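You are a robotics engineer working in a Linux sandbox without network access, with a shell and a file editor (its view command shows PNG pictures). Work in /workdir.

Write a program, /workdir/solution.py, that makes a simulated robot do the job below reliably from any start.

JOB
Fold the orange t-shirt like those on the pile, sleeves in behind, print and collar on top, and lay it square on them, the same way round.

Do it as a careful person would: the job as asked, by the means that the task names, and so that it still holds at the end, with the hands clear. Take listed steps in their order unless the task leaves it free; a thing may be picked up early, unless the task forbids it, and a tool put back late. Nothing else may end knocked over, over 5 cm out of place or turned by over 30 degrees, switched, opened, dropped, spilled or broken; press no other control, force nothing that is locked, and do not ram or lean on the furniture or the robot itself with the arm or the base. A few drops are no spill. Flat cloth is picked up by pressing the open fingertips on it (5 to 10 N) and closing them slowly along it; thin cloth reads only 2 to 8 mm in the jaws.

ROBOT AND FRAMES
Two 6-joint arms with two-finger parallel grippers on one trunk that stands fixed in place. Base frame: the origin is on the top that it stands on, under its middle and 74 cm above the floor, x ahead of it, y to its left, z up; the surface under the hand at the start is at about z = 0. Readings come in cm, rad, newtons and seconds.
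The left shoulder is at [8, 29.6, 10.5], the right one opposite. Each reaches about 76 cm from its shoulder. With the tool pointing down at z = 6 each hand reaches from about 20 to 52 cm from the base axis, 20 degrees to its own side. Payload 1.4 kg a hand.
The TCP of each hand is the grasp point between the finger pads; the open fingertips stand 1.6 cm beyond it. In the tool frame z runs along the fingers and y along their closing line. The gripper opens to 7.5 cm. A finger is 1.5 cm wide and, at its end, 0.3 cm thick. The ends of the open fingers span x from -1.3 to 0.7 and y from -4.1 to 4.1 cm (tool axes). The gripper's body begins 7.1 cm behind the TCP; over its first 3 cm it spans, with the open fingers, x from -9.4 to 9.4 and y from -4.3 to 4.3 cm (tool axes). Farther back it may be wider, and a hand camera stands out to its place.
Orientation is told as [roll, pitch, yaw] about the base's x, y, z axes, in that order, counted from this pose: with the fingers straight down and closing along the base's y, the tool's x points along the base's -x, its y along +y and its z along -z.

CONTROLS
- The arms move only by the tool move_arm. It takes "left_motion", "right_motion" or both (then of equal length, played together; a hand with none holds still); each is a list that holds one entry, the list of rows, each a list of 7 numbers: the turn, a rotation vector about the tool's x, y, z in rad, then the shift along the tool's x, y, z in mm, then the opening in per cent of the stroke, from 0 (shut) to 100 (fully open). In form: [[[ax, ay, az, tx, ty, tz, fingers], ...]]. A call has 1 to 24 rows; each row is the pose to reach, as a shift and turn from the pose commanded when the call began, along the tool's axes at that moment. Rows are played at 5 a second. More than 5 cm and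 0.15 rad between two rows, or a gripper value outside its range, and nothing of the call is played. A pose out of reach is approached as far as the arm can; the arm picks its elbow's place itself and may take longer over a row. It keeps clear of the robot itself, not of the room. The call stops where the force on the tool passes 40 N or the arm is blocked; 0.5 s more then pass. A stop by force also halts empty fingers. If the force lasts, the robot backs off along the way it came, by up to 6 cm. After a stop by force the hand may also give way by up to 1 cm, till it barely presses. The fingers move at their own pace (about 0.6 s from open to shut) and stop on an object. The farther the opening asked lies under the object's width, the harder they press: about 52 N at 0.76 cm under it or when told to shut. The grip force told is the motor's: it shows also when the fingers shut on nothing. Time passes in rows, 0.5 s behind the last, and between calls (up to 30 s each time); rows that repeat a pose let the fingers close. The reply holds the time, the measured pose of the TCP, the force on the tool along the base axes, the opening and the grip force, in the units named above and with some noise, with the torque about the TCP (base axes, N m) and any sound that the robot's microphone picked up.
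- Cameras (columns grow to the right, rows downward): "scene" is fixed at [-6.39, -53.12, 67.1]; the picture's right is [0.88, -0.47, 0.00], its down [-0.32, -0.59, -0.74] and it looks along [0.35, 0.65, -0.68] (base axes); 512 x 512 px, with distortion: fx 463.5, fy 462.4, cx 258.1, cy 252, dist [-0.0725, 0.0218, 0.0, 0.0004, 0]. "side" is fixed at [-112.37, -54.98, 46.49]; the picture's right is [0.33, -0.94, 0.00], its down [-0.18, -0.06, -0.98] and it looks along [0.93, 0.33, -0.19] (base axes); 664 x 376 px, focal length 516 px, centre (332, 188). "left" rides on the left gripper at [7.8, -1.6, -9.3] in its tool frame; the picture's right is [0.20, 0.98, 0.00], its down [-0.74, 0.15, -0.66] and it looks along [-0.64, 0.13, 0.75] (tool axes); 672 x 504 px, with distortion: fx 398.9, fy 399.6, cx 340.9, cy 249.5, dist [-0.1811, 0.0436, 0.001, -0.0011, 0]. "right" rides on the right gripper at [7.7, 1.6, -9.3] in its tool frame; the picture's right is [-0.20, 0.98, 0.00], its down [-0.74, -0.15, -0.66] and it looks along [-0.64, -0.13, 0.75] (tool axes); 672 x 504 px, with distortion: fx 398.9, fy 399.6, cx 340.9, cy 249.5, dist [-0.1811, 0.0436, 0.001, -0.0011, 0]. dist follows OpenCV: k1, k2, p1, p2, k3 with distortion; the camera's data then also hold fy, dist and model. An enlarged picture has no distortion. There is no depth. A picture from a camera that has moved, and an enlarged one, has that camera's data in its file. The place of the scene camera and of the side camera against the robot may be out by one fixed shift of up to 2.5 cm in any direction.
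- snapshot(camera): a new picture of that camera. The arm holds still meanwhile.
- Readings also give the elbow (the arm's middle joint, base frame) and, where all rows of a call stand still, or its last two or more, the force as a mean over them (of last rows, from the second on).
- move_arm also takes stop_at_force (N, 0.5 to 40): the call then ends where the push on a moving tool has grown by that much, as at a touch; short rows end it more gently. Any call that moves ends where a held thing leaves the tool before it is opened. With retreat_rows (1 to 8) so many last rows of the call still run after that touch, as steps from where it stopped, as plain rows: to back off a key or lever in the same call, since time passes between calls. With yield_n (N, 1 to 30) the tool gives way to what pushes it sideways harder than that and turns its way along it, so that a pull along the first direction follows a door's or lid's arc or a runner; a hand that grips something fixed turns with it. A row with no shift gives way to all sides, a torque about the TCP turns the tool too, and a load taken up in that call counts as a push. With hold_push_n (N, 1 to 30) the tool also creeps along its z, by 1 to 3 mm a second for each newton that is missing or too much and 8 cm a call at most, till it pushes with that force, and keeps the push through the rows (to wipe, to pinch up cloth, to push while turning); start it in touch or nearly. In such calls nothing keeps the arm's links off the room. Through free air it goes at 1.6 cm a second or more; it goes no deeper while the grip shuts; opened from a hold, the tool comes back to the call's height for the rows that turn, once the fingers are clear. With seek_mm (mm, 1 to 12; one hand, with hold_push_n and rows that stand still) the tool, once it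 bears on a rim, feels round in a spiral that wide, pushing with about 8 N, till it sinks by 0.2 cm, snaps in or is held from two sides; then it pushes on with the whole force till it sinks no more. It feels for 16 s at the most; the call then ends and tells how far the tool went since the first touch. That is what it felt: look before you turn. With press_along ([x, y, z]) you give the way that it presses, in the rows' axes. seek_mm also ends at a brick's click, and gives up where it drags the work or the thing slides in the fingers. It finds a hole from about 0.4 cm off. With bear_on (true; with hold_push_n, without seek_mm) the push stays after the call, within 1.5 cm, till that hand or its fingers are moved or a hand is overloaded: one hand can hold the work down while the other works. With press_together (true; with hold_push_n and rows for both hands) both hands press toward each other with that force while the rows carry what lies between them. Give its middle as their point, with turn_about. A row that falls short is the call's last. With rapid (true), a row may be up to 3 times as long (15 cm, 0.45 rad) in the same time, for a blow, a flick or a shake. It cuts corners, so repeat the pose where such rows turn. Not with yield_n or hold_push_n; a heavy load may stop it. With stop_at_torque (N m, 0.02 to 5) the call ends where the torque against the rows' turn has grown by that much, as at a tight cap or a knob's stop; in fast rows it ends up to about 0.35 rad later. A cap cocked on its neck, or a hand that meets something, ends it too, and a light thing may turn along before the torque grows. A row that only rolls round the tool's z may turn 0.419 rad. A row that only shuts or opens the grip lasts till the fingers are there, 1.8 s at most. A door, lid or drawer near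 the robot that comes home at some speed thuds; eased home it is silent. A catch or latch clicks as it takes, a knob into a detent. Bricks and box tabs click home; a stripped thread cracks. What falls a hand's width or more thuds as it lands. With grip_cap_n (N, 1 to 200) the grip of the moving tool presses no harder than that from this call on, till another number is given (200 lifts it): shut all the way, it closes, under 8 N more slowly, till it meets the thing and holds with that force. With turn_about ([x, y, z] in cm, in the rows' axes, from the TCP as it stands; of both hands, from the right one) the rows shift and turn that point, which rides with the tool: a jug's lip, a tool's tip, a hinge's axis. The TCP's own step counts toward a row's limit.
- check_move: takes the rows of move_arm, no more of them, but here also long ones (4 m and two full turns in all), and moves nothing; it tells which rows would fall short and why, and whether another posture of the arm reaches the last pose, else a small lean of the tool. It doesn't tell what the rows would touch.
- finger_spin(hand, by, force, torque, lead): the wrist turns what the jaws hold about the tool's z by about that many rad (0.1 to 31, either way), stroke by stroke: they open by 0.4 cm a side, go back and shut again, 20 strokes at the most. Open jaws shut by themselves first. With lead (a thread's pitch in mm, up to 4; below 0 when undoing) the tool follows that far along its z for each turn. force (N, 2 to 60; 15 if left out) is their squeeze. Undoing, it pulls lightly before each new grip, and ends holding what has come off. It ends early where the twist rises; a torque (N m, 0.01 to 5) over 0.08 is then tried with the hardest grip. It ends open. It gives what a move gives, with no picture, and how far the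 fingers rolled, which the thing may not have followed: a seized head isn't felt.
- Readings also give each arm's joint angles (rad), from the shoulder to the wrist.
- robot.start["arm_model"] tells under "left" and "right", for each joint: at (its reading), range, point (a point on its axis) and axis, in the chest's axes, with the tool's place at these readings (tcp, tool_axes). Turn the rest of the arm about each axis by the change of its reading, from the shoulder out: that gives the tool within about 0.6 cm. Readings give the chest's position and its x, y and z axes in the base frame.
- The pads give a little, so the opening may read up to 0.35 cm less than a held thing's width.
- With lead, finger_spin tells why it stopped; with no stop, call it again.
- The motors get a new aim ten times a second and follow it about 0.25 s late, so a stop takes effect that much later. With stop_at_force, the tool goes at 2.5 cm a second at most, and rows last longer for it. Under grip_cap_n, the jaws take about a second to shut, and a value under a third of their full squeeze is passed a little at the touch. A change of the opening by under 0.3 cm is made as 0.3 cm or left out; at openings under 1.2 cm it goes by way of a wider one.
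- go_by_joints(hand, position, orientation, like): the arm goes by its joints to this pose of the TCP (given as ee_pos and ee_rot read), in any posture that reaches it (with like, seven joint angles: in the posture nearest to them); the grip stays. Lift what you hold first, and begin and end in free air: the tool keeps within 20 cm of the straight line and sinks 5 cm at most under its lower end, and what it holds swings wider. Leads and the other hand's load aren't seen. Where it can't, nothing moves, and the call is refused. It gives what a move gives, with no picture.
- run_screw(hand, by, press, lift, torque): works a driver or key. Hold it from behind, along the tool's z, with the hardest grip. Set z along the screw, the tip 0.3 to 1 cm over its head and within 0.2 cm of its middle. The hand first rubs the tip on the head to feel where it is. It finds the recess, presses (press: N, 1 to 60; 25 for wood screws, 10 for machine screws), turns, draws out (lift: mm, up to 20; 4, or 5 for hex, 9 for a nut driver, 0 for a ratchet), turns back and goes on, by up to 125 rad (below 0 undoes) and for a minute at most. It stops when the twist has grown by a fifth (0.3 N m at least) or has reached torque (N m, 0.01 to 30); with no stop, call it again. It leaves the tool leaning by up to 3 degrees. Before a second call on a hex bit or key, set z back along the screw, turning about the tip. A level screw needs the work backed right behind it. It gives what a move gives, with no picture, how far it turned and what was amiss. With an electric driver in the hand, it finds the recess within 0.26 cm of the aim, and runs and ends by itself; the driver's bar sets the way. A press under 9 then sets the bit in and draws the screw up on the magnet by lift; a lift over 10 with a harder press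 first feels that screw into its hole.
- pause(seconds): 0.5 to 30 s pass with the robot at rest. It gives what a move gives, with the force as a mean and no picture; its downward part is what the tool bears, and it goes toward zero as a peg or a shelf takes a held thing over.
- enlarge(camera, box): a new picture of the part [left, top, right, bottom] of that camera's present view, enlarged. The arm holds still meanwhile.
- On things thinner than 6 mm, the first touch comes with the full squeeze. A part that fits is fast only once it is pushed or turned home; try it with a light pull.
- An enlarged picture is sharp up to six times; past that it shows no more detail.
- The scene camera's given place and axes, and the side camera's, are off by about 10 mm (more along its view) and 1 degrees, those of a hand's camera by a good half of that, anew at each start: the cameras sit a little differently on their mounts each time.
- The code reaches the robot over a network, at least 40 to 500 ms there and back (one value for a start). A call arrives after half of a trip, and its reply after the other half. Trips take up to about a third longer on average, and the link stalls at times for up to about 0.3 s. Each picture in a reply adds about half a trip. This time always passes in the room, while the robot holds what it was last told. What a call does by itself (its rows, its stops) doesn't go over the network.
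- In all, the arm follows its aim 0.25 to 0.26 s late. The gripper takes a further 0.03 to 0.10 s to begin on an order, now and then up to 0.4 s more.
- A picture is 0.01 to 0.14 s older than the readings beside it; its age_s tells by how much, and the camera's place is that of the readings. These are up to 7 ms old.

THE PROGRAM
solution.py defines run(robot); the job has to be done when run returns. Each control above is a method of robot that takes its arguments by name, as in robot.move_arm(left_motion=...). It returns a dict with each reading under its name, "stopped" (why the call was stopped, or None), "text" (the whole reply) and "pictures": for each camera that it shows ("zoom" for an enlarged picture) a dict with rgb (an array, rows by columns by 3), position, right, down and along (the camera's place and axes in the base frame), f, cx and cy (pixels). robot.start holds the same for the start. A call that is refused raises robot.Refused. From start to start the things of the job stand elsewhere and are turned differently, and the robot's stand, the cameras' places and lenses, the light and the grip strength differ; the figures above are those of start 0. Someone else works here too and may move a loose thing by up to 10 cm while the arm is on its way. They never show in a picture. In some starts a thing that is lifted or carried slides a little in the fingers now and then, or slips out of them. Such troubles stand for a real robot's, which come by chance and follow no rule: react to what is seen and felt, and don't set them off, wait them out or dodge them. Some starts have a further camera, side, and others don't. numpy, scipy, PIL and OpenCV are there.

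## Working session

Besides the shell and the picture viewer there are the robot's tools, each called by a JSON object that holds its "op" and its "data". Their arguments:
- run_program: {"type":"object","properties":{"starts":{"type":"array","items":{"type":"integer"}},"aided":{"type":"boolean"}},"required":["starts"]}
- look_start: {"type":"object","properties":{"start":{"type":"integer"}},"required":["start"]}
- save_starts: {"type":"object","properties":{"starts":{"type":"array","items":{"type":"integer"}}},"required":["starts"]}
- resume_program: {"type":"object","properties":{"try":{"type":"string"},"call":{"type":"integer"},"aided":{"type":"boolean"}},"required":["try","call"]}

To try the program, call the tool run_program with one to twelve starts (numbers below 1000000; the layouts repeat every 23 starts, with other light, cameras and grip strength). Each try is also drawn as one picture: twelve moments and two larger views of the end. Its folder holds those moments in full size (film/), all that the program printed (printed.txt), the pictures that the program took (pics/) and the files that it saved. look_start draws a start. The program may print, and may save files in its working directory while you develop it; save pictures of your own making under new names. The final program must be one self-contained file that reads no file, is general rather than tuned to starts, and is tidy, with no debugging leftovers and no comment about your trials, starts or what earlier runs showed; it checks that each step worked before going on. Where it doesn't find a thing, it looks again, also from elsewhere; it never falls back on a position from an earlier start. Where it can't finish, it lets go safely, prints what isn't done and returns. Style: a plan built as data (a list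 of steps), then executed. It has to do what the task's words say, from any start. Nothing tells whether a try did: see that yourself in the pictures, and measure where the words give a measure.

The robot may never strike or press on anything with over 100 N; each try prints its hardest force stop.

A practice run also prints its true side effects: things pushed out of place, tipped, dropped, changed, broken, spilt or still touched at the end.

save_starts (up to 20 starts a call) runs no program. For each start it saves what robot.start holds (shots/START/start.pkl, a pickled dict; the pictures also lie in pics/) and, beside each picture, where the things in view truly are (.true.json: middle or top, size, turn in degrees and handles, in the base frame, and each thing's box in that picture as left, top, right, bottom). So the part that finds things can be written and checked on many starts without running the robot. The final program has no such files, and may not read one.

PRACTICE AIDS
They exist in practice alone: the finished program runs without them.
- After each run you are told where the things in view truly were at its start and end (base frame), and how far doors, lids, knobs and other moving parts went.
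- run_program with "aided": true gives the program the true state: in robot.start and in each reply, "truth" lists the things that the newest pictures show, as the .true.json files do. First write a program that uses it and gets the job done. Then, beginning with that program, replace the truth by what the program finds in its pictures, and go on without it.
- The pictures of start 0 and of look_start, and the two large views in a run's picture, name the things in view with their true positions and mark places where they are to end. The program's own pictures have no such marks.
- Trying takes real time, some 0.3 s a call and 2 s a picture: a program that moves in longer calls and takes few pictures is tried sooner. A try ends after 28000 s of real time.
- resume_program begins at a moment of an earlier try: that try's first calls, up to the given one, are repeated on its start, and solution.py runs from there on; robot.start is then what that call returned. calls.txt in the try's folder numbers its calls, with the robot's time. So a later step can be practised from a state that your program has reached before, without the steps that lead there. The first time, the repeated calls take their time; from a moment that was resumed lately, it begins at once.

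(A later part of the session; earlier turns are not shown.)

```bash
cd /workdir && ls -la . src
```

```text
.:
total 1916
drwxr-xr-x  9 agent agent    4096 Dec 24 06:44 .
drwxr-xr-x 22 root  root     4096 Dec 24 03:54 ..
-rw-r--r--  1 agent agent    1032 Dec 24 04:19 an1.py
drwxr-xr-x  2 agent agent    4096 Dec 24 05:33 cache
-rw-r--r--  1 agent agent    1172 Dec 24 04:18 cal0.py
-rw-r--r--  1 agent agent     881 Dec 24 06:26 dry.py
-rw-r--r--  1 agent agent    1628 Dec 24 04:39 fake.py
-rw-r--r--  1 agent agent    7875 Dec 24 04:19 k0.py
-rw-r--r--  1 agent agent    6778 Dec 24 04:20 k1.py
-rw-r--r--  1 agent agent     248 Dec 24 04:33 lg.py
-rw-r--r--  1 agent agent     825 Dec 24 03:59 mont.py
-rw-r--r--  1 agent agent    1857 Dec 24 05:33 outl.py
drwxr-xr-x  2 agent agent    4096 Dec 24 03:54 pics
-rw-r--r--  1 agent agent 1771593 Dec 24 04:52 probe_samples.pkl
-rw-r--r--  1 agent agent     814 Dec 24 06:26 rooms.py
drwxr-xr-x 59 agent agent    4096 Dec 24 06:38 runs
-rw-r--r--  1 agent agent    1403 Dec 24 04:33 sfm1.py
-rw-r--r--  1 agent agent    1112 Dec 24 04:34 sfm2.py
-rw-r--r--  1 agent agent    2940 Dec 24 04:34 sfm3.py
-rw-r--r--  1 agent agent    2325 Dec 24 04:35 sfm4.py
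-rw-r--r--  1 agent agent    1168 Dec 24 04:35 sfm5.py
drwxr-xr-x 30 agent agent    4096 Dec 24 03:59 shots
-rw-r--r--  1 agent agent   29657 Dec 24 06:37 solution.py
drwxr-xr-x  2 agent agent    4096 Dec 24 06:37 src
drwxr-xr-x  3 agent agent    4096 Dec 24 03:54 start0
-rw-r--r--  1 agent agent    2752 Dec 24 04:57 t1.py
-rw-r--r--  1 agent agent     477 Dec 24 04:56 t2.py
-rw-r--r--  1 agent agent    1605 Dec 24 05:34 t3.py
-rw-r--r--  1 agent agent     929 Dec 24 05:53 t4.py
-rw-r--r--  1 agent agent    1270 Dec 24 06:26 t5.py
-rw-r--r--  1 agent agent    1107 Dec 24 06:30 t6.py
-rw-r--r--  1 agent agent     585 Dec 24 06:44 t7.py
-rw-r--r--  1 agent agent    1895 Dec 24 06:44 t8.py
-rw-r--r--  1 agent agent     766 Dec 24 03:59 tl.py
-rw-r--r--  1 agent agent     622 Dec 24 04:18 tr.py
-rw-r--r--  1 agent agent    1456 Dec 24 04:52 tv.py
drwxr-xr-x  2 agent agent    4096 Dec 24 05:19 v

src:
total 156
drwxr-xr-x 2 agent agent  4096 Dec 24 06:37 .
drwxr-xr-x 9 agent agent  4096 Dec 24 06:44 ..
-rw-r--r-- 1 agent agent  3576 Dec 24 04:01 base0.py
-rw-r--r-- 1 agent agent  4396 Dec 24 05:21 dev.py
-rw-r--r-- 1 agent agent   938 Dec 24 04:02 e1.py
-rw-r--r-- 1 agent agent  2592 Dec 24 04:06 e2.py
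-rw-r--r-- 1 agent agent  5811 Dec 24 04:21 e3.py
-rw-r--r-- 1 agent agent  8988 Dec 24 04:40 e4.py
-rw-r--r-- 1 agent agent  7410 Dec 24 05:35 e5.py
-rw-r--r-- 1 agent agent  4648 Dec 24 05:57 e6.py
-rw-r--r-- 1 agent agent  3104 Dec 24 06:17 e7.py
-rw-r--r-- 1 agent agent  3714 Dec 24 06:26 e8.py
-rw-r--r-- 1 agent agent  2988 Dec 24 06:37 e9.py
-rw-r--r-- 1 agent agent  3279 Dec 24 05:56 e_common.py
-rw-r--r-- 1 agent agent  4299 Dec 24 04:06 kin0.py
-rw-r--r-- 1 agent agent  3708 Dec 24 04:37 old_p3.py
-rw-r--r-- 1 agent agent  7055 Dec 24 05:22 p1_body.py
-rw-r--r-- 1 agent agent 19614 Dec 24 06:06 p2_motion.py
-rw-r--r-- 1 agent agent  5390 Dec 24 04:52 p3_pictures.py
-rw-r--r-- 1 agent agent  7820 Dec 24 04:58 p4_survey.py
-rw-r--r-- 1 agent agent 14694 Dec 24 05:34 p5_eyes.py
-rw-r--r-- 1 agent agent  3785 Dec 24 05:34 p6_shape.py
```

```bash
cd /workdir && cat src/p1_body.py src/p2_motion.py
```

```text
"""Unfold a crumpled t-shirt, fold it like those on the pile and lay it on them."""
import itertools

import cv2
import numpy as np
from scipy import linalg, ndimage, optimize
from scipy.spatial.transform import Rotation

# ---------------------------------------------------------------- the robot's body
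# Lengths are in cm, angles in rad. Joints: yaw, shoulder, elbow, wrist pitch, wrist yaw, roll.

HANDS = ("left", "right")
OTHER = {"left": "right", "right": "left"}
SIDE = {"left": 1.0, "right": -1.0}
ARM_BASE = {hand: np.array([6.0, 30.0 * SIDE[hand]]) for hand in HANDS}
SHOULDER_OUT, SHOULDER_UP = 2.0, 10.5
UPPER_ARM, FOREARM, WRIST_LINK, FOREARM_BEND = 26.4, 25.22, 7.39, 0.2398
WRIST_IN_TOOL = np.array([-4.4, 0.0, -16.63])
JOINT_LOW = {"left": np.array([-3.019, -1.536, 0.035, -1.536, -1.45, -2.059]),
             "right": np.array([-2.583, -1.536, 0.035, -1.536, -1.45, -2.059])}
JOINT_HIGH = {"left": np.array([2.583, 2.059, 3.054, 1.536, 1.45, 2.059]),
              "right": np.array([3.019, 2.059, 3.054, 1.536, 1.45, 2.059])}
JOINT_STIFFNESS = np.array([80.0, 80.0, 80.0, 10.0, 10.0, 10.0])
JOINT_FRICTION = np.array([0.006, 0.008, 0.015, 0.014, 0.019, 0.022])
JOINT_DROOP = np.array([0.0, 0.006, -0.002, -0.003, 0.0, 0.0])
STROKE, FINGER_BEYOND = 7.5, 1.6
TOOL_DOWN = np.diag([-1.0, 1.0, -1.0])
UP = np.array([0.0, 0.0, 1.0])

# Balls that cover the hand: centre in the tool's axes, radius, share of the opening added to y.
HAND_BALLS = np.array([
    [-0.3, 0.3, 0.6, 1.0, 0.5], [-0.3, -0.3, 0.6, 1.0, -0.5],
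    [-1.5, 1.0, -2.5, 1.8, 0.5], [-1.5, -1.0, -2.5, 1.8, -0.5],
    [-3.2, 1.3, -6.0, 2.6, 0.5], [-3.2, -1.3, -6.0, 2.6, -0.5],
    [-4.4, 0.0, -9.5, 4.8, 0.0], [-4.4, 0.0, -13.0, 3.5, 0.0], [-4.4, 0.0, -16.6, 3.8, 0.0],
    [-7.8, 1.3, -7.8, 2.0, 0.5], [-7.8, -1.3, -7.8, 2.0, -0.5],
    [8.8, 0.0, -10.6, 3.4, 0.0], [3.0, 0.0, -11.3, 2.0, 0.0]])
WRIST_BALL = 8
ARM_RADII = np.array([4.0, 4.3, 3.8, 3.8, 4.2, 5.5, 5.5, 4.3, 4.3, 5.3, 6.0])
RADII = np.concatenate([HAND_BALLS[:, 3], ARM_RADII])
TRUNK_BALLS = np.array([[0, 0, 2, 5.6], [0, 0, 7, 4.8]]
                       + [[-0.37 * (z - 8), 0, z, 2.8] for z in range(12, 60, 4)]
                       + [[-19, 0, 62, 4.0], [-15, 0, 70, 8.0]], float)


def unit(v):
    return v / np.linalg.norm(v, axis=-1, keepdims=True)


def heading(angle):
    return np.stack([np.cos(angle), np.sin(angle)], -1)


def bearing(v):
    return np.arctan2(v[..., 1], v[..., 0])


def wrap(angle):
    return (angle + np.pi) % (2 * np.pi) - np.pi


def at_height(xy, z):
    xy = np.asarray(xy, float)[..., :2]
    return np.concatenate([xy, np.broadcast_to(z, xy.shape[:-1])[..., None]], -1)


def spin(axis, angle):
    """Rotation matrices about the x, y or z axis (0, 1, 2) for any array of angles."""
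    angle = np.asarray(angle, float)
    i, j = (axis + 1) % 3, (axis + 2) % 3
    matrix = np.zeros(angle.shape + (3, 3))
    matrix[..., axis, axis] = 1.0
    matrix[..., i, i] = matrix[..., j, j] = np.cos(angle)
    matrix[..., j, i] = np.sin(angle)
    matrix[..., i, j] = -np.sin(angle)
    return matrix


def angle_between(first, second):
    return np.arccos(np.clip(((first * second).sum((-1, -2)) - 1) / 2, -1, 1))


def joints_for(hand, position, axes):
    """The joint angles for a tool pose, and how far they stay from their limits."""
    wrist = np.asarray(position, float) + axes @ WRIST_IN_TOOL
    out = wrist[..., :2] - ARM_BASE[hand]
    yaw = bearing(out)
    local = spin(2, -yaw) @ axes
    pitch = np.arctan2(local[..., 0, 2], local[..., 2, 2]) % (2 * np.pi)
    swing = np.arcsin(np.clip(local[..., 1, 2], -1, 1))
    across = local[..., 0, :] * np.cos(pitch)[..., None] - local[..., 2, :] * np.sin(pitch)[..., None]
    roll = np.arctan2(-across[..., 1], across[..., 0])
    ahead = np.linalg.norm(out, axis=-1) - SHOULDER_OUT - WRIST_LINK * np.sin(pitch)
    above = wrist[..., 2] - SHOULDER_UP - WRIST_LINK * np.cos(pitch)
    stretch = (ahead ** 2 + above ** 2 - UPPER_ARM ** 2 - FOREARM ** 2) / (2 * UPPER_ARM * FOREARM)
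    bend = np.arccos(np.clip(stretch, -1, 1))
    shoulder = np.arctan2(ahead, above) - np.arctan2(FOREARM * np.sin(bend),
                                                     UPPER_ARM + FOREARM * np.cos(bend))
    elbow = bend + FOREARM_BEND
    joints = np.stack([yaw, shoulder, elbow, pitch - shoulder - elbow, swing, roll], -1)
    slack = np.minimum(joints - JOINT_LOW[hand], JOINT_HIGH[hand] - joints).min(-1)
    return joints, np.minimum(slack, 0.96 - stretch)


def arm_points(hand, joints):
    """The shoulder, elbow, both wrist joints, and the direction for a pitch in the arm's plane."""
    outward = at_height(heading(joints[..., 0]), 0.0)

    def along(pitch):
        return outward * np.sin(pitch)[..., None] + UP * np.cos(pitch)[..., None]

    pitches = np.cumsum(joints[..., 1:4], -1)
    shoulder = at_height(ARM_BASE[hand], SHOULDER_UP) + SHOULDER_OUT * outward
    elbow = shoulder + UPPER_ARM * along(pitches[..., 0])
    knuckle = elbow + FOREARM * along(pitches[..., 1] - FOREARM_BEND)
    return shoulder, elbow, knuckle, knuckle + WRIST_LINK * along(pitches[..., 2]), along


def pose_of(hand, joints):
    """The tool's position and axes for joint angles."""
    axes = (spin(2, joints[..., 0]) @ spin(1, joints[..., 1:4].sum(-1))
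            @ spin(0, -joints[..., 4]) @ spin(2, joints[..., 5]))
    return arm_points(hand, joints)[3] - axes @ WRIST_IN_TOOL, axes


def tip_of(hand, joints):
    """The place between the fingertips, and the tool's axes."""
    position, axes = pose_of(hand, joints)
    return position + FINGER_BEYOND * axes[..., 2], axes


def balls_of(hand, joints, opening=STROKE):
    """The centres of the balls (see RADII) that cover the hand and the arm."""
    position, axes = pose_of(hand, joints)
    local = HAND_BALLS[:, :3] + np.outer(HAND_BALLS[:, 4] * opening, [0, 1, 0])
    shoulder, elbow, knuckle, wrist, along = arm_points(hand, joints)
    crook = elbow + 6.0 * along(joints[..., 1:3].sum(-1) - np.pi / 2)
    arm = [wrist + 5.5 * along(joints[..., 1:4].sum(-1) - np.pi / 2)]
    arm += [knuckle + (crook - knuckle) * share for share in (0, 0.25, 0.5, 0.75, 1)]
    arm += [elbow + (shoulder - elbow) * share for share in (0, 0.33, 0.66, 1)]
    arm += [shoulder * 0 + at_height(ARM_BASE[hand], 3.0)]
    return np.concatenate([position[..., None, :] + local @ np.swapaxes(axes, -1, -2),
                           np.stack(arm, -2)], -2)


def gap(balls, radii, others, other_radii):
    """The smallest distance between two sets of balls."""
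    square = ((balls ** 2).sum(-1)[..., :, None] + (others ** 2).sum(-1)[..., None, :]
              - 2 * balls @ np.swapaxes(others, -1, -2))
    return (np.sqrt(np.maximum(square, 0)) - radii[:, None] - other_radii).min((-1, -2))


def push_offset(hand, joints, force):
    """How far the soft joints have to be commanded past their place to push with a force (N)."""
    steps = pose_of(hand, joints + 1e-4 * np.eye(6))[0] - pose_of(hand, joints)[0]
    return steps @ force / 1e-4 / 100 / JOINT_STIFFNESS


# ---------------------------------------------------------------- moving

class Failure(Exception):
    """A step did not work."""


class Room:
    """What the arms have to keep clear of: the table, the wall and the pile."""

    def __init__(self):
        self.walls = []
        self.edges = []
        self.pile = None

    def wall_distance(self, points):
        distance = np.full(np.shape(points)[:-1], 99.0)
        for normal, offset in self.walls:
            distance = np.minimum(distance, offset - points[..., :2] @ normal)
        return distance

    def clearance(self, points):
        """How far points on the table are from the wall, the edges and what stands on it."""
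        distances = [self.wall_distance(points), np.linalg.norm(points, axis=-1) - 5.5]
        distances += [offset + 2.0 - points @ normal for normal, offset in self.edges]
        distances += [np.linalg.norm(points - base, axis=-1) - 5.0 for base in ARM_BASE.values()]
        if self.pile:
            distances.append(self.pile.distance(points))
        return np.minimum.reduce(distances)

    def strain(self, hand, points):
        """Roughly, by how many cm points on the table lie outside a hand's easy reach."""
        out = points - ARM_BASE[hand]
        reach = np.linalg.norm(out, axis=-1)
        share = np.clip(-out @ ARM_BASE[hand] / (reach ** 2 + 1), 0, 1)
        pole = np.linalg.norm(ARM_BASE[hand] + share[..., None] * out, axis=-1)
        return sum(np.maximum(value, 0) for value in (
            19 - reach, reach - 62, 0.1 * (reach - 48), 13 - pole, 9 - self.wall_distance(points)))

    def crowding(self, balls, floor=None, margin=0.0):
        """By how many cm an arm comes nearer to things than it should."""
        hand, fingers = slice(0, len(HAND_BALLS)), 4
        heights = balls[..., 2] - RADII
        if self.pile:
            heights = heights - self.pile.top * (self.pile.distance(balls[..., :2]) < 0.7 * RADII)
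        near = [2.5 - (self.wall_distance(balls) - RADII)[..., :-2].min(-1),
                1.5 - gap(balls[..., :-3, :], RADII[:-3], TRUNK_BALLS[:, :3], TRUNK_BALLS[:, 3]),
                1.5 - gap(balls[..., hand, :], RADII[hand], balls[..., -5:, :], RADII[-5:]),
                1.5 - heights[..., fingers:-1].min(-1),
                7.0 - ((balls[..., WRIST_BALL, :2] - balls[..., -1, :2])
                       * unit(balls[..., -2, :2] - balls[..., -1, :2])).sum(-1)]
        if floor is not None:
            near.append(floor - heights[..., hand].min(-1))
        return np.maximum(np.maximum.reduce(near) + margin, 0)


def arms_crowding(balls, others, margin=0.0):
    return np.maximum(2.0 + margin - gap(balls, RADII, others, RADII), 0)


def passable(crowding, limit):
    """Whether a way is nowhere more crowded than a limit, or than its ends are."""
    return crowding.max() <= max(limit, crowding[0] + 0.3, crowding[-1] + 0.3)


TRAVEL_WEIGHTS = np.array([1.5, 1.2, 1.0, 0.8, 0.8, 0.7])
DRAWN_IN = np.array([-0.7, 1.9, 1.2, 0.0])
PARKINGS = np.array([[yaw, *bends, 0.0, 0.0] for yaw in np.arange(-2.2, 2.3, 0.2)
                     for bends in ((-0.3, 1.6, 1.3), (-0.7, 1.9, 1.3), (-0.6, 1.3, 1.2))])
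WRIST_CHOICES = np.array([
    spin(1, np.pi - np.radians(pitch)) @ spin(0, np.radians(swing)) @ spin(2, np.radians(roll))
    for pitch in range(-40, 150, 8) for swing in range(-72, 73, 12) for roll in range(-120, 121, 12)])


class Arms:
    """Plans the arms' ways in joint angles and plays them as rows."""

    def __init__(self, robot, room):
        self.robot, self.room = robot, room
        self.reading = robot.start
        self.random = np.random.default_rng(0)
        self.command, self.joints, self.lead, self.bias = {}, {}, {}, {}
        self.misread = dict.fromkeys(HANDS, np.zeros(6))
        self.opening = {hand: self.width(hand) if self.reading[hand + "_finger_force"] < 5 else 0.0
                        for hand in HANDS}
        for hand in HANDS:
            self.take_over(hand)

    def width(self, hand):
        return self.reading[hand + "_width"]

    def read_pose(self, hand):
        turn = Rotation.from_euler("xyz", self.reading[hand + "_ee_rot"]).as_matrix()
        return np.array(self.reading[hand + "_ee_pos"]), turn @ TOOL_DOWN

    def measured_joints(self, hand):
        return joints_for(hand, *self.read_pose(hand))[0] + self.misread[hand]

    def measured(self, hand):
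        return tip_of(hand, self.measured_joints(hand))

    def pose(self, hand):
        return tip_of(hand, self.joints[hand])

    def balls(self, hand):
        return balls_of(hand, self.joints[hand], self.opening[hand])

    def take_over(self, hand):
        """Go on from the measured pose, as the robot does at the start and after a stop."""
        self.command[hand] = self.read_pose(hand)
        self.joints[hand] = self.measured_joints(hand)
        self.lead[hand], self.bias[hand] = np.zeros(6), np.zeros(6)

    def play(self, ways, speed=20.0, openings=None, rest=0, rows=1, **options):
        """Go through lists of joint angles together, at most at `speed` cm/s."""
        openings = openings or {}
        legs = max([len(way) for way in ways.values()] + [1])
        ways = {hand: np.array([self.joints[hand]] + list(ways.get(hand, [self.joints[hand]] * legs)))
                for hand in HANDS if hand in ways or hand in openings}
        fine = np.linspace(0, legs, 12 * legs + 1)

        def between(way, places):
            return np.stack([np.interp(places, np.arange(legs + 1), angles) for angles in way.T], -1)

        effort = np.full(len(fine) - 1, 1e-6)
        for hand, way in ways.items():
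            positions, axes = pose_of(hand, between(way, fine))
            effort = np.maximum.reduce([effort,
                                        np.linalg.norm(np.diff(positions, axis=0), axis=1) * 5 / speed,
                                        angle_between(axes[1:], axes[:-1]) / np.clip(speed / 110, 0.1, 0.3)])
        clock = np.concatenate([[0], np.cumsum(effort)])
        count = max(int(np.ceil(clock[-1])), rows)
        places = np.interp(np.linspace(0, clock[-1], count + 1)[1:], clock, fine)
        places = np.concatenate([places, [legs] * rest])
        shares = np.minimum(np.arange(1, count + rest + 1) / count, 1)
        self.send({hand: between(way, places) for hand, way in ways.items()},
                  {hand: self.opening[hand] + shares * (openings.get(hand, self.opening[hand])
                                                        - self.opening[hand]) for hand in ways}, **options)

    def send(self, joint_rows, opening_rows, **options):
        """Play rows of joint angles, each aimed ahead by what the joints' friction holds back."""
        for first in range(0, len(next(iter(joint_rows.values()))), 24):
            motions, rapid = {}, False
            for hand in joint_rows:
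                origin, frame = self.command[hand]
                rows = []
                for joints, opening in zip(joint_rows[hand][first:first + 24],
                                           opening_rows[hand][first:first + 24]):
                    self.lead[hand] = np.clip(self.lead[hand] + 1.5 * (joints - self.joints[hand]),
                                              -JOINT_FRICTION, JOINT_FRICTION)
                    aim = np.clip(joints + self.lead[hand] + self.bias[hand] + JOINT_DROOP - self.misread[hand],
                                  JOINT_LOW[hand] + 0.02, JOINT_HIGH[hand] - 0.02)
                    position, axes = pose_of(hand, aim)
                    rapid |= bool(np.linalg.norm(position - self.command[hand][0]) > 4.8
                                  or angle_between(axes, self.command[hand][1]) > 0.145)
                    self.joints[hand], self.opening[hand] = joints, float(opening)
                    self.command[hand] = position, axes
                    rows.append([*Rotation.from_matrix(frame.T @ axes).as_rotvec().tolist(),
                                 *(10 * frame.T @ (position - origin)).tolist(),
                                 float(np.clip(100 * opening / STROKE, 0, 100))])
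                motions[hand + "_motion"] = [rows]
            self.reading = self.robot.move_arm(**motions, **options, **({"rapid": True} if rapid else {}))
            if self.reading["stopped"] or "out of reach" in self.reading["text"]:
                reason = self.reading["stopped"] or "a pose was out of reach"
                for hand in joint_rows:
                    self.settle(hand)
                raise Failure(reason)

    def settle(self, hand):
        """After a call that ended early, command the pose that the hand is in."""
        self.take_over(hand)
        try:
            self.reading = self.robot.go_by_joints(hand=hand, position=list(self.reading[hand + "_ee_pos"]),
                                                   orientation=list(self.reading[hand + "_ee_rot"]))
        except self.robot.Refused:
            pass

    def trim(self, hands, tolerance=0.3):
        """Take out what the soft joints have stayed short of their aim."""
        hands = [hand for hand in hands
                 if np.linalg.norm(self.measured(hand)[0] - self.pose(hand)[0]) > tolerance]
        for hand in hands:
            error = np.clip(self.joints[hand] - self.measured_joints(hand), -0.08, 0.08)
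            self.bias[hand] = self.bias[hand] + error
            self.lead[hand] = np.where(error * np.sign(self.lead[hand]) < -0.006,
                                       -0.4 * self.lead[hand], self.lead[hand])
        if hands:
            self.play({hand: [self.joints[hand]] for hand in hands})

    def curves(self, hand, goal, floor, spread):
        """Smooth ways to joint angles that keep clear of the room, as (cost, way, balls), the best first."""
        start, share = self.joints[hand], np.linspace(0, 1, 33)[:, None]
        guides = np.tile(start + np.array([[1 / 3], [2 / 3]]) * (goal - start), (150, 1, 1))
        guides[1::3, :, 1:5] += self.random.uniform(0.3, 1.5, (50, 1, 1)) * (DRAWN_IN - guides[1::3, :, 1:5])
        noise = self.random.normal(size=(150, 1, 6)) + 0.6 * self.random.normal(size=(150, 2, 6))
        guides += noise * np.linspace(0, spread, 150)[:, None, None]
        ways = ((1 - share) ** 3 * start + share ** 3 * goal
                + 3 * share * (1 - share) * ((1 - share) * guides[:, :1] + share * guides[:, 1:]))
        ways = np.clip(ways, np.minimum.reduce([JOINT_LOW[hand] + [0.1, 0.1, 0.5, 0.1, 0.1, 0.1], start, goal]),
                       np.maximum.reduce([JOINT_HIGH[hand] - 0.1, start, goal]))
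        balls = balls_of(hand, ways)
        tips = balls[..., :2, :].mean(-2)
        low = np.minimum.reduce([end[2] - 2.0 + 0.7 * np.linalg.norm((tips - end)[..., :2], axis=-1)
                                 for end in tips[0, [0, -1]]])
        crowding = self.room.crowding(balls, np.minimum(floor, low) - 2.0, 2.0)
        cost = np.linalg.norm(np.diff(ways, axis=1) * TRAVEL_WEIGHTS, axis=-1).sum(-1) + 0.3 * crowding.sum(-1)
        return [(cost[i], ways[i], balls[i]) for i in np.argsort(cost) if passable(crowding[i], 2.3)]

    def travel(self, goals, openings=None, floor=9.0, speed=28.0):
        """Move to joint angles by ways that clear the room and the other arm."""
        for spread in (0.7, 1.2, 1.8):
            choices = [self.curves(hand, goals[hand], floor, spread)[:150 if len(goals) == 1 else 12] if hand in goals
                       else [(0.0, None, self.balls(hand))] for hand in HANDS]
            pairs = [(left, right, arms_crowding(left[2], right[2], 2.0)) for left, right in itertools.product(*choices)]
            pairs = [pair for pair in pairs if passable(pair[2], 2.0)]
            if pairs:
                pair = min(pairs, key=lambda pair: pair[0][0] + pair[1][0] + 0.3 * pair[2].sum())
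                return self.play({hand: way[1][1:] for hand, way in zip(HANDS, pair) if hand in goals}, speed, openings)
        if len(goals) == 1:
            raise Failure("there is no clear way for the arm")
        first = max(HANDS, key=lambda hand: gap(balls_of(hand, goals[hand]), RADII, self.balls(OTHER[hand]), RADII))
        self.make_way(OTHER[first], balls_of(first, np.linspace(self.joints[first], goals[first], 5)[1:]), RADII)
        for hand in (first, OTHER[first]):
            self.travel({hand: goals[hand]}, openings and {hand: openings[hand]}, floor, speed)

    def make_way(self, hand, balls, radii, room=4.0):
        """Draw an idle arm back, if it is near balls that stand for the other's work."""
        balls, radii = balls.reshape(-1, 3), np.broadcast_to(radii, balls.shape[:-1]).ravel()
        if gap(self.balls(hand), RADII, balls, radii) < room:
            parked = balls_of(hand, PARKINGS)
            cost = (2.0 * self.room.crowding(parked, margin=2.0) + 3.0 * (SIDE[hand] * PARKINGS[:, 0] < -1.3) + np.maximum(room + 5.0 - gap(parked, RADII, balls, radii), 0)
                    + 3.0 * arms_crowding(parked, self.balls(OTHER[hand]))
                    + np.linalg.norm((PARKINGS - self.joints[hand]) * TRAVEL_WEIGHTS, axis=1))
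            self.travel({hand: PARKINGS[cost.argmin()]})

    def postures(self, hand, position, wish, keep=120):
        """Joint angles that put the fingertips at a position, with their cost against a wished-for turn."""
        choices = np.concatenate([[wish], spin(2, bearing(position[:2] - ARM_BASE[hand])) @ WRIST_CHOICES,
                                  Rotation.from_rotvec(self.random.normal(size=(150, 3)) * 0.12).as_matrix() @ wish])
        joints, slack = joints_for(hand, position - FINGER_BEYOND * choices[..., 2], choices)
        joints, choices = joints[slack > 0.08], choices[slack > 0.08]
        if not len(joints):
            raise Failure(f"the {hand} hand does not reach {position.round()}")
        change = choices @ wish.T
        twist = np.arctan2(change[:, 1, 0] - change[:, 0, 1], change[:, 0, 0] + change[:, 1, 1])
        cost = angle_between(choices, wish) ** 2 + 0.7 * twist ** 2
        best = np.argsort(cost)[:3 * keep]
        crowding = self.room.crowding(balls_of(hand, joints[best], self.opening[hand]))
        if (crowding == 0).sum() < keep / 4:
            best = np.argsort(cost)[:20 * keep]
            crowding = self.room.crowding(balls_of(hand, joints[best], self.opening[hand]))
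        cost = cost[best] + 1.5 * crowding
        order = np.argsort(cost)[:keep]
        return joints[best[order]], cost[order]

    def route(self, paths, starts=None):
        """Joint angles along paths of (position, wished-for axes), and how crowded they get."""
        starts = starts or self.joints
        points = {hand: [tip_of(hand, starts[hand])] + list(path) for hand, path in paths.items()}
        stages = {hand: [] for hand in paths}
        for leg in range(len(next(iter(paths.values())))):
            count = int(max(np.linalg.norm(way[leg + 1][0] - way[leg][0]) for way in points.values()) / 9) + 1
            for hand, way in points.items():
                (here, axes), (there, wish) = way[leg], way[leg + 1]
                turn = Rotation.from_matrix(axes.T @ wish).as_rotvec()
                stages[hand] += [self.postures(hand, here + (there - here) * share,
                                               axes @ Rotation.from_rotvec(turn * share).as_matrix())
                                 for share in np.arange(1, count + 1) / count]
        ways = {}
        for hand in list(paths) + list(paths)[:len(paths) - 1]:
            other = OTHER[hand]
            previous, total, links = starts[hand][None], np.zeros(1), []
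            for index, (joints, cost) in enumerate(stages[hand]):
                if other in ways or other not in paths:
                    others = balls_of(other, ways[other][index], 0.0) if other in ways else self.balls(other)
                    cost = cost + 1.5 * arms_crowding(balls_of(hand, joints, self.opening[hand]), others)
                sums = total + 2.0 * (((joints[:, None] - previous) * TRAVEL_WEIGHTS) ** 2).sum(-1)
                links.append(sums.argmin(1))
                previous, total = joints, sums.min(1) + cost
            choice, way = total.argmin(), []
            for (joints, _), link in zip(stages[hand][::-1], links[::-1]):
                way.append(joints[choice])
                choice = link[choice]
            ways[hand] = np.array(way[::-1])
        balls = {hand: balls_of(hand, ways[hand], 0.0) if hand in ways else self.balls(hand) for hand in HANDS}
        crowding = max([self.room.crowding(balls[hand]).max() for hand in ways]
                       + [arms_crowding(balls["left"], balls["right"]).max()])
        return ways, crowding

    def carry(self, paths, speed=20.0, **options):
        """Move the fingertips along straight legs, the tools turned as near to the wishes as they can be."""
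        ways, crowding = self.route(paths)
        if crowding > 2.5:
            raise Failure("there is no room for the arms on that way")
        self.play(ways, speed, **options)

    def pinch_postures(self, hand, grip):
        """Ways to set both fingertips down for a grip, as joint angles high, low and down, with their cost."""
        turns, leans = np.meshgrid(np.linspace(-grip.slack, grip.slack, 5),
                                   np.radians(np.arange(-48, 49, 8)))
        turns, leans = np.tile(turns.ravel(), 2), np.tile(leans.ravel(), 2)
        yaws = bearing(grip.closing) + turns + np.repeat([-np.pi / 2, np.pi / 2], len(turns) // 2)
        axes = (spin(2, yaws) @ spin(1, leans) @ TOOL_DOWN)[:, None]
        positions = at_height([grip.point] * 2, grip.height + np.array([4.0, 0.0]))
        joints, slack = joints_for(hand, positions - FINGER_BEYOND * axes[..., 2], axes)
        good = slack.min(1) > 0.07
        joints = np.clip([[2.2, -1.2], [1, 0], [0, 1]] @ joints[good], JOINT_LOW[hand] + 0.07, JOINT_HIGH[hand] - 0.07)
        crowding = self.room.crowding(balls_of(hand, joints[:, ::2], grip.opening)).max(-1, initial=0)
        cost = (2.0 * leans[good] ** 2 + 0.4 * (turns[good] / max(grip.slack, 0.1)) ** 2
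                + 0.05 * joints[:, 2, 5] ** 2 + 1.5 * crowding)
        if grip.goal is not None:
            roll = joints[:, 2, 5] + bearing(grip.goal - ARM_BASE[hand]) - joints[:, 2, 0] - grip.turn
            cost += 2.0 * np.maximum(np.abs(wrap(roll)) - 1.4, 0) ** 2
        order = [index for index in np.argsort(cost) if crowding[index] < 0.8]
        return joints[order], cost[order]

    def pinch_plan(self, grips):
        """The cost and the joint angles of the best way to take grips, which are given by hand."""
        ways, costs = zip(*(self.pinch_postures(hand, grip) for hand, grip in grips.items()))
        cost = costs[0]
        if len(grips) == 2:
            first, second = (balls_of(hand, way[:, ::2], grips[hand].opening) for hand, way in zip(grips, ways))
            crowding = arms_crowding(first[:, None], second[None], 4.0).max(-1, initial=0)
            cost = np.where(crowding < 4.0, costs[0][:, None] + costs[1] + 0.15 * crowding, np.inf)
        if not np.isfinite(cost).any():
            return np.inf, None
        picks = np.unravel_index(cost.argmin(), cost.shape)
        return cost.min(), {hand: way[pick] for hand, way, pick in zip(grips, ways, picks)}

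    def share_out(self, grips):
        """Give each of one or two grips to the hand that takes it best: the cost, and the grips by hand."""
        shares = [dict(zip(hands, grips)) for hands in (HANDS, HANDS[::-1])]
        return min(((self.pinch_plan(share)[0], share) for share in shares), key=lambda choice: choice[0])
```

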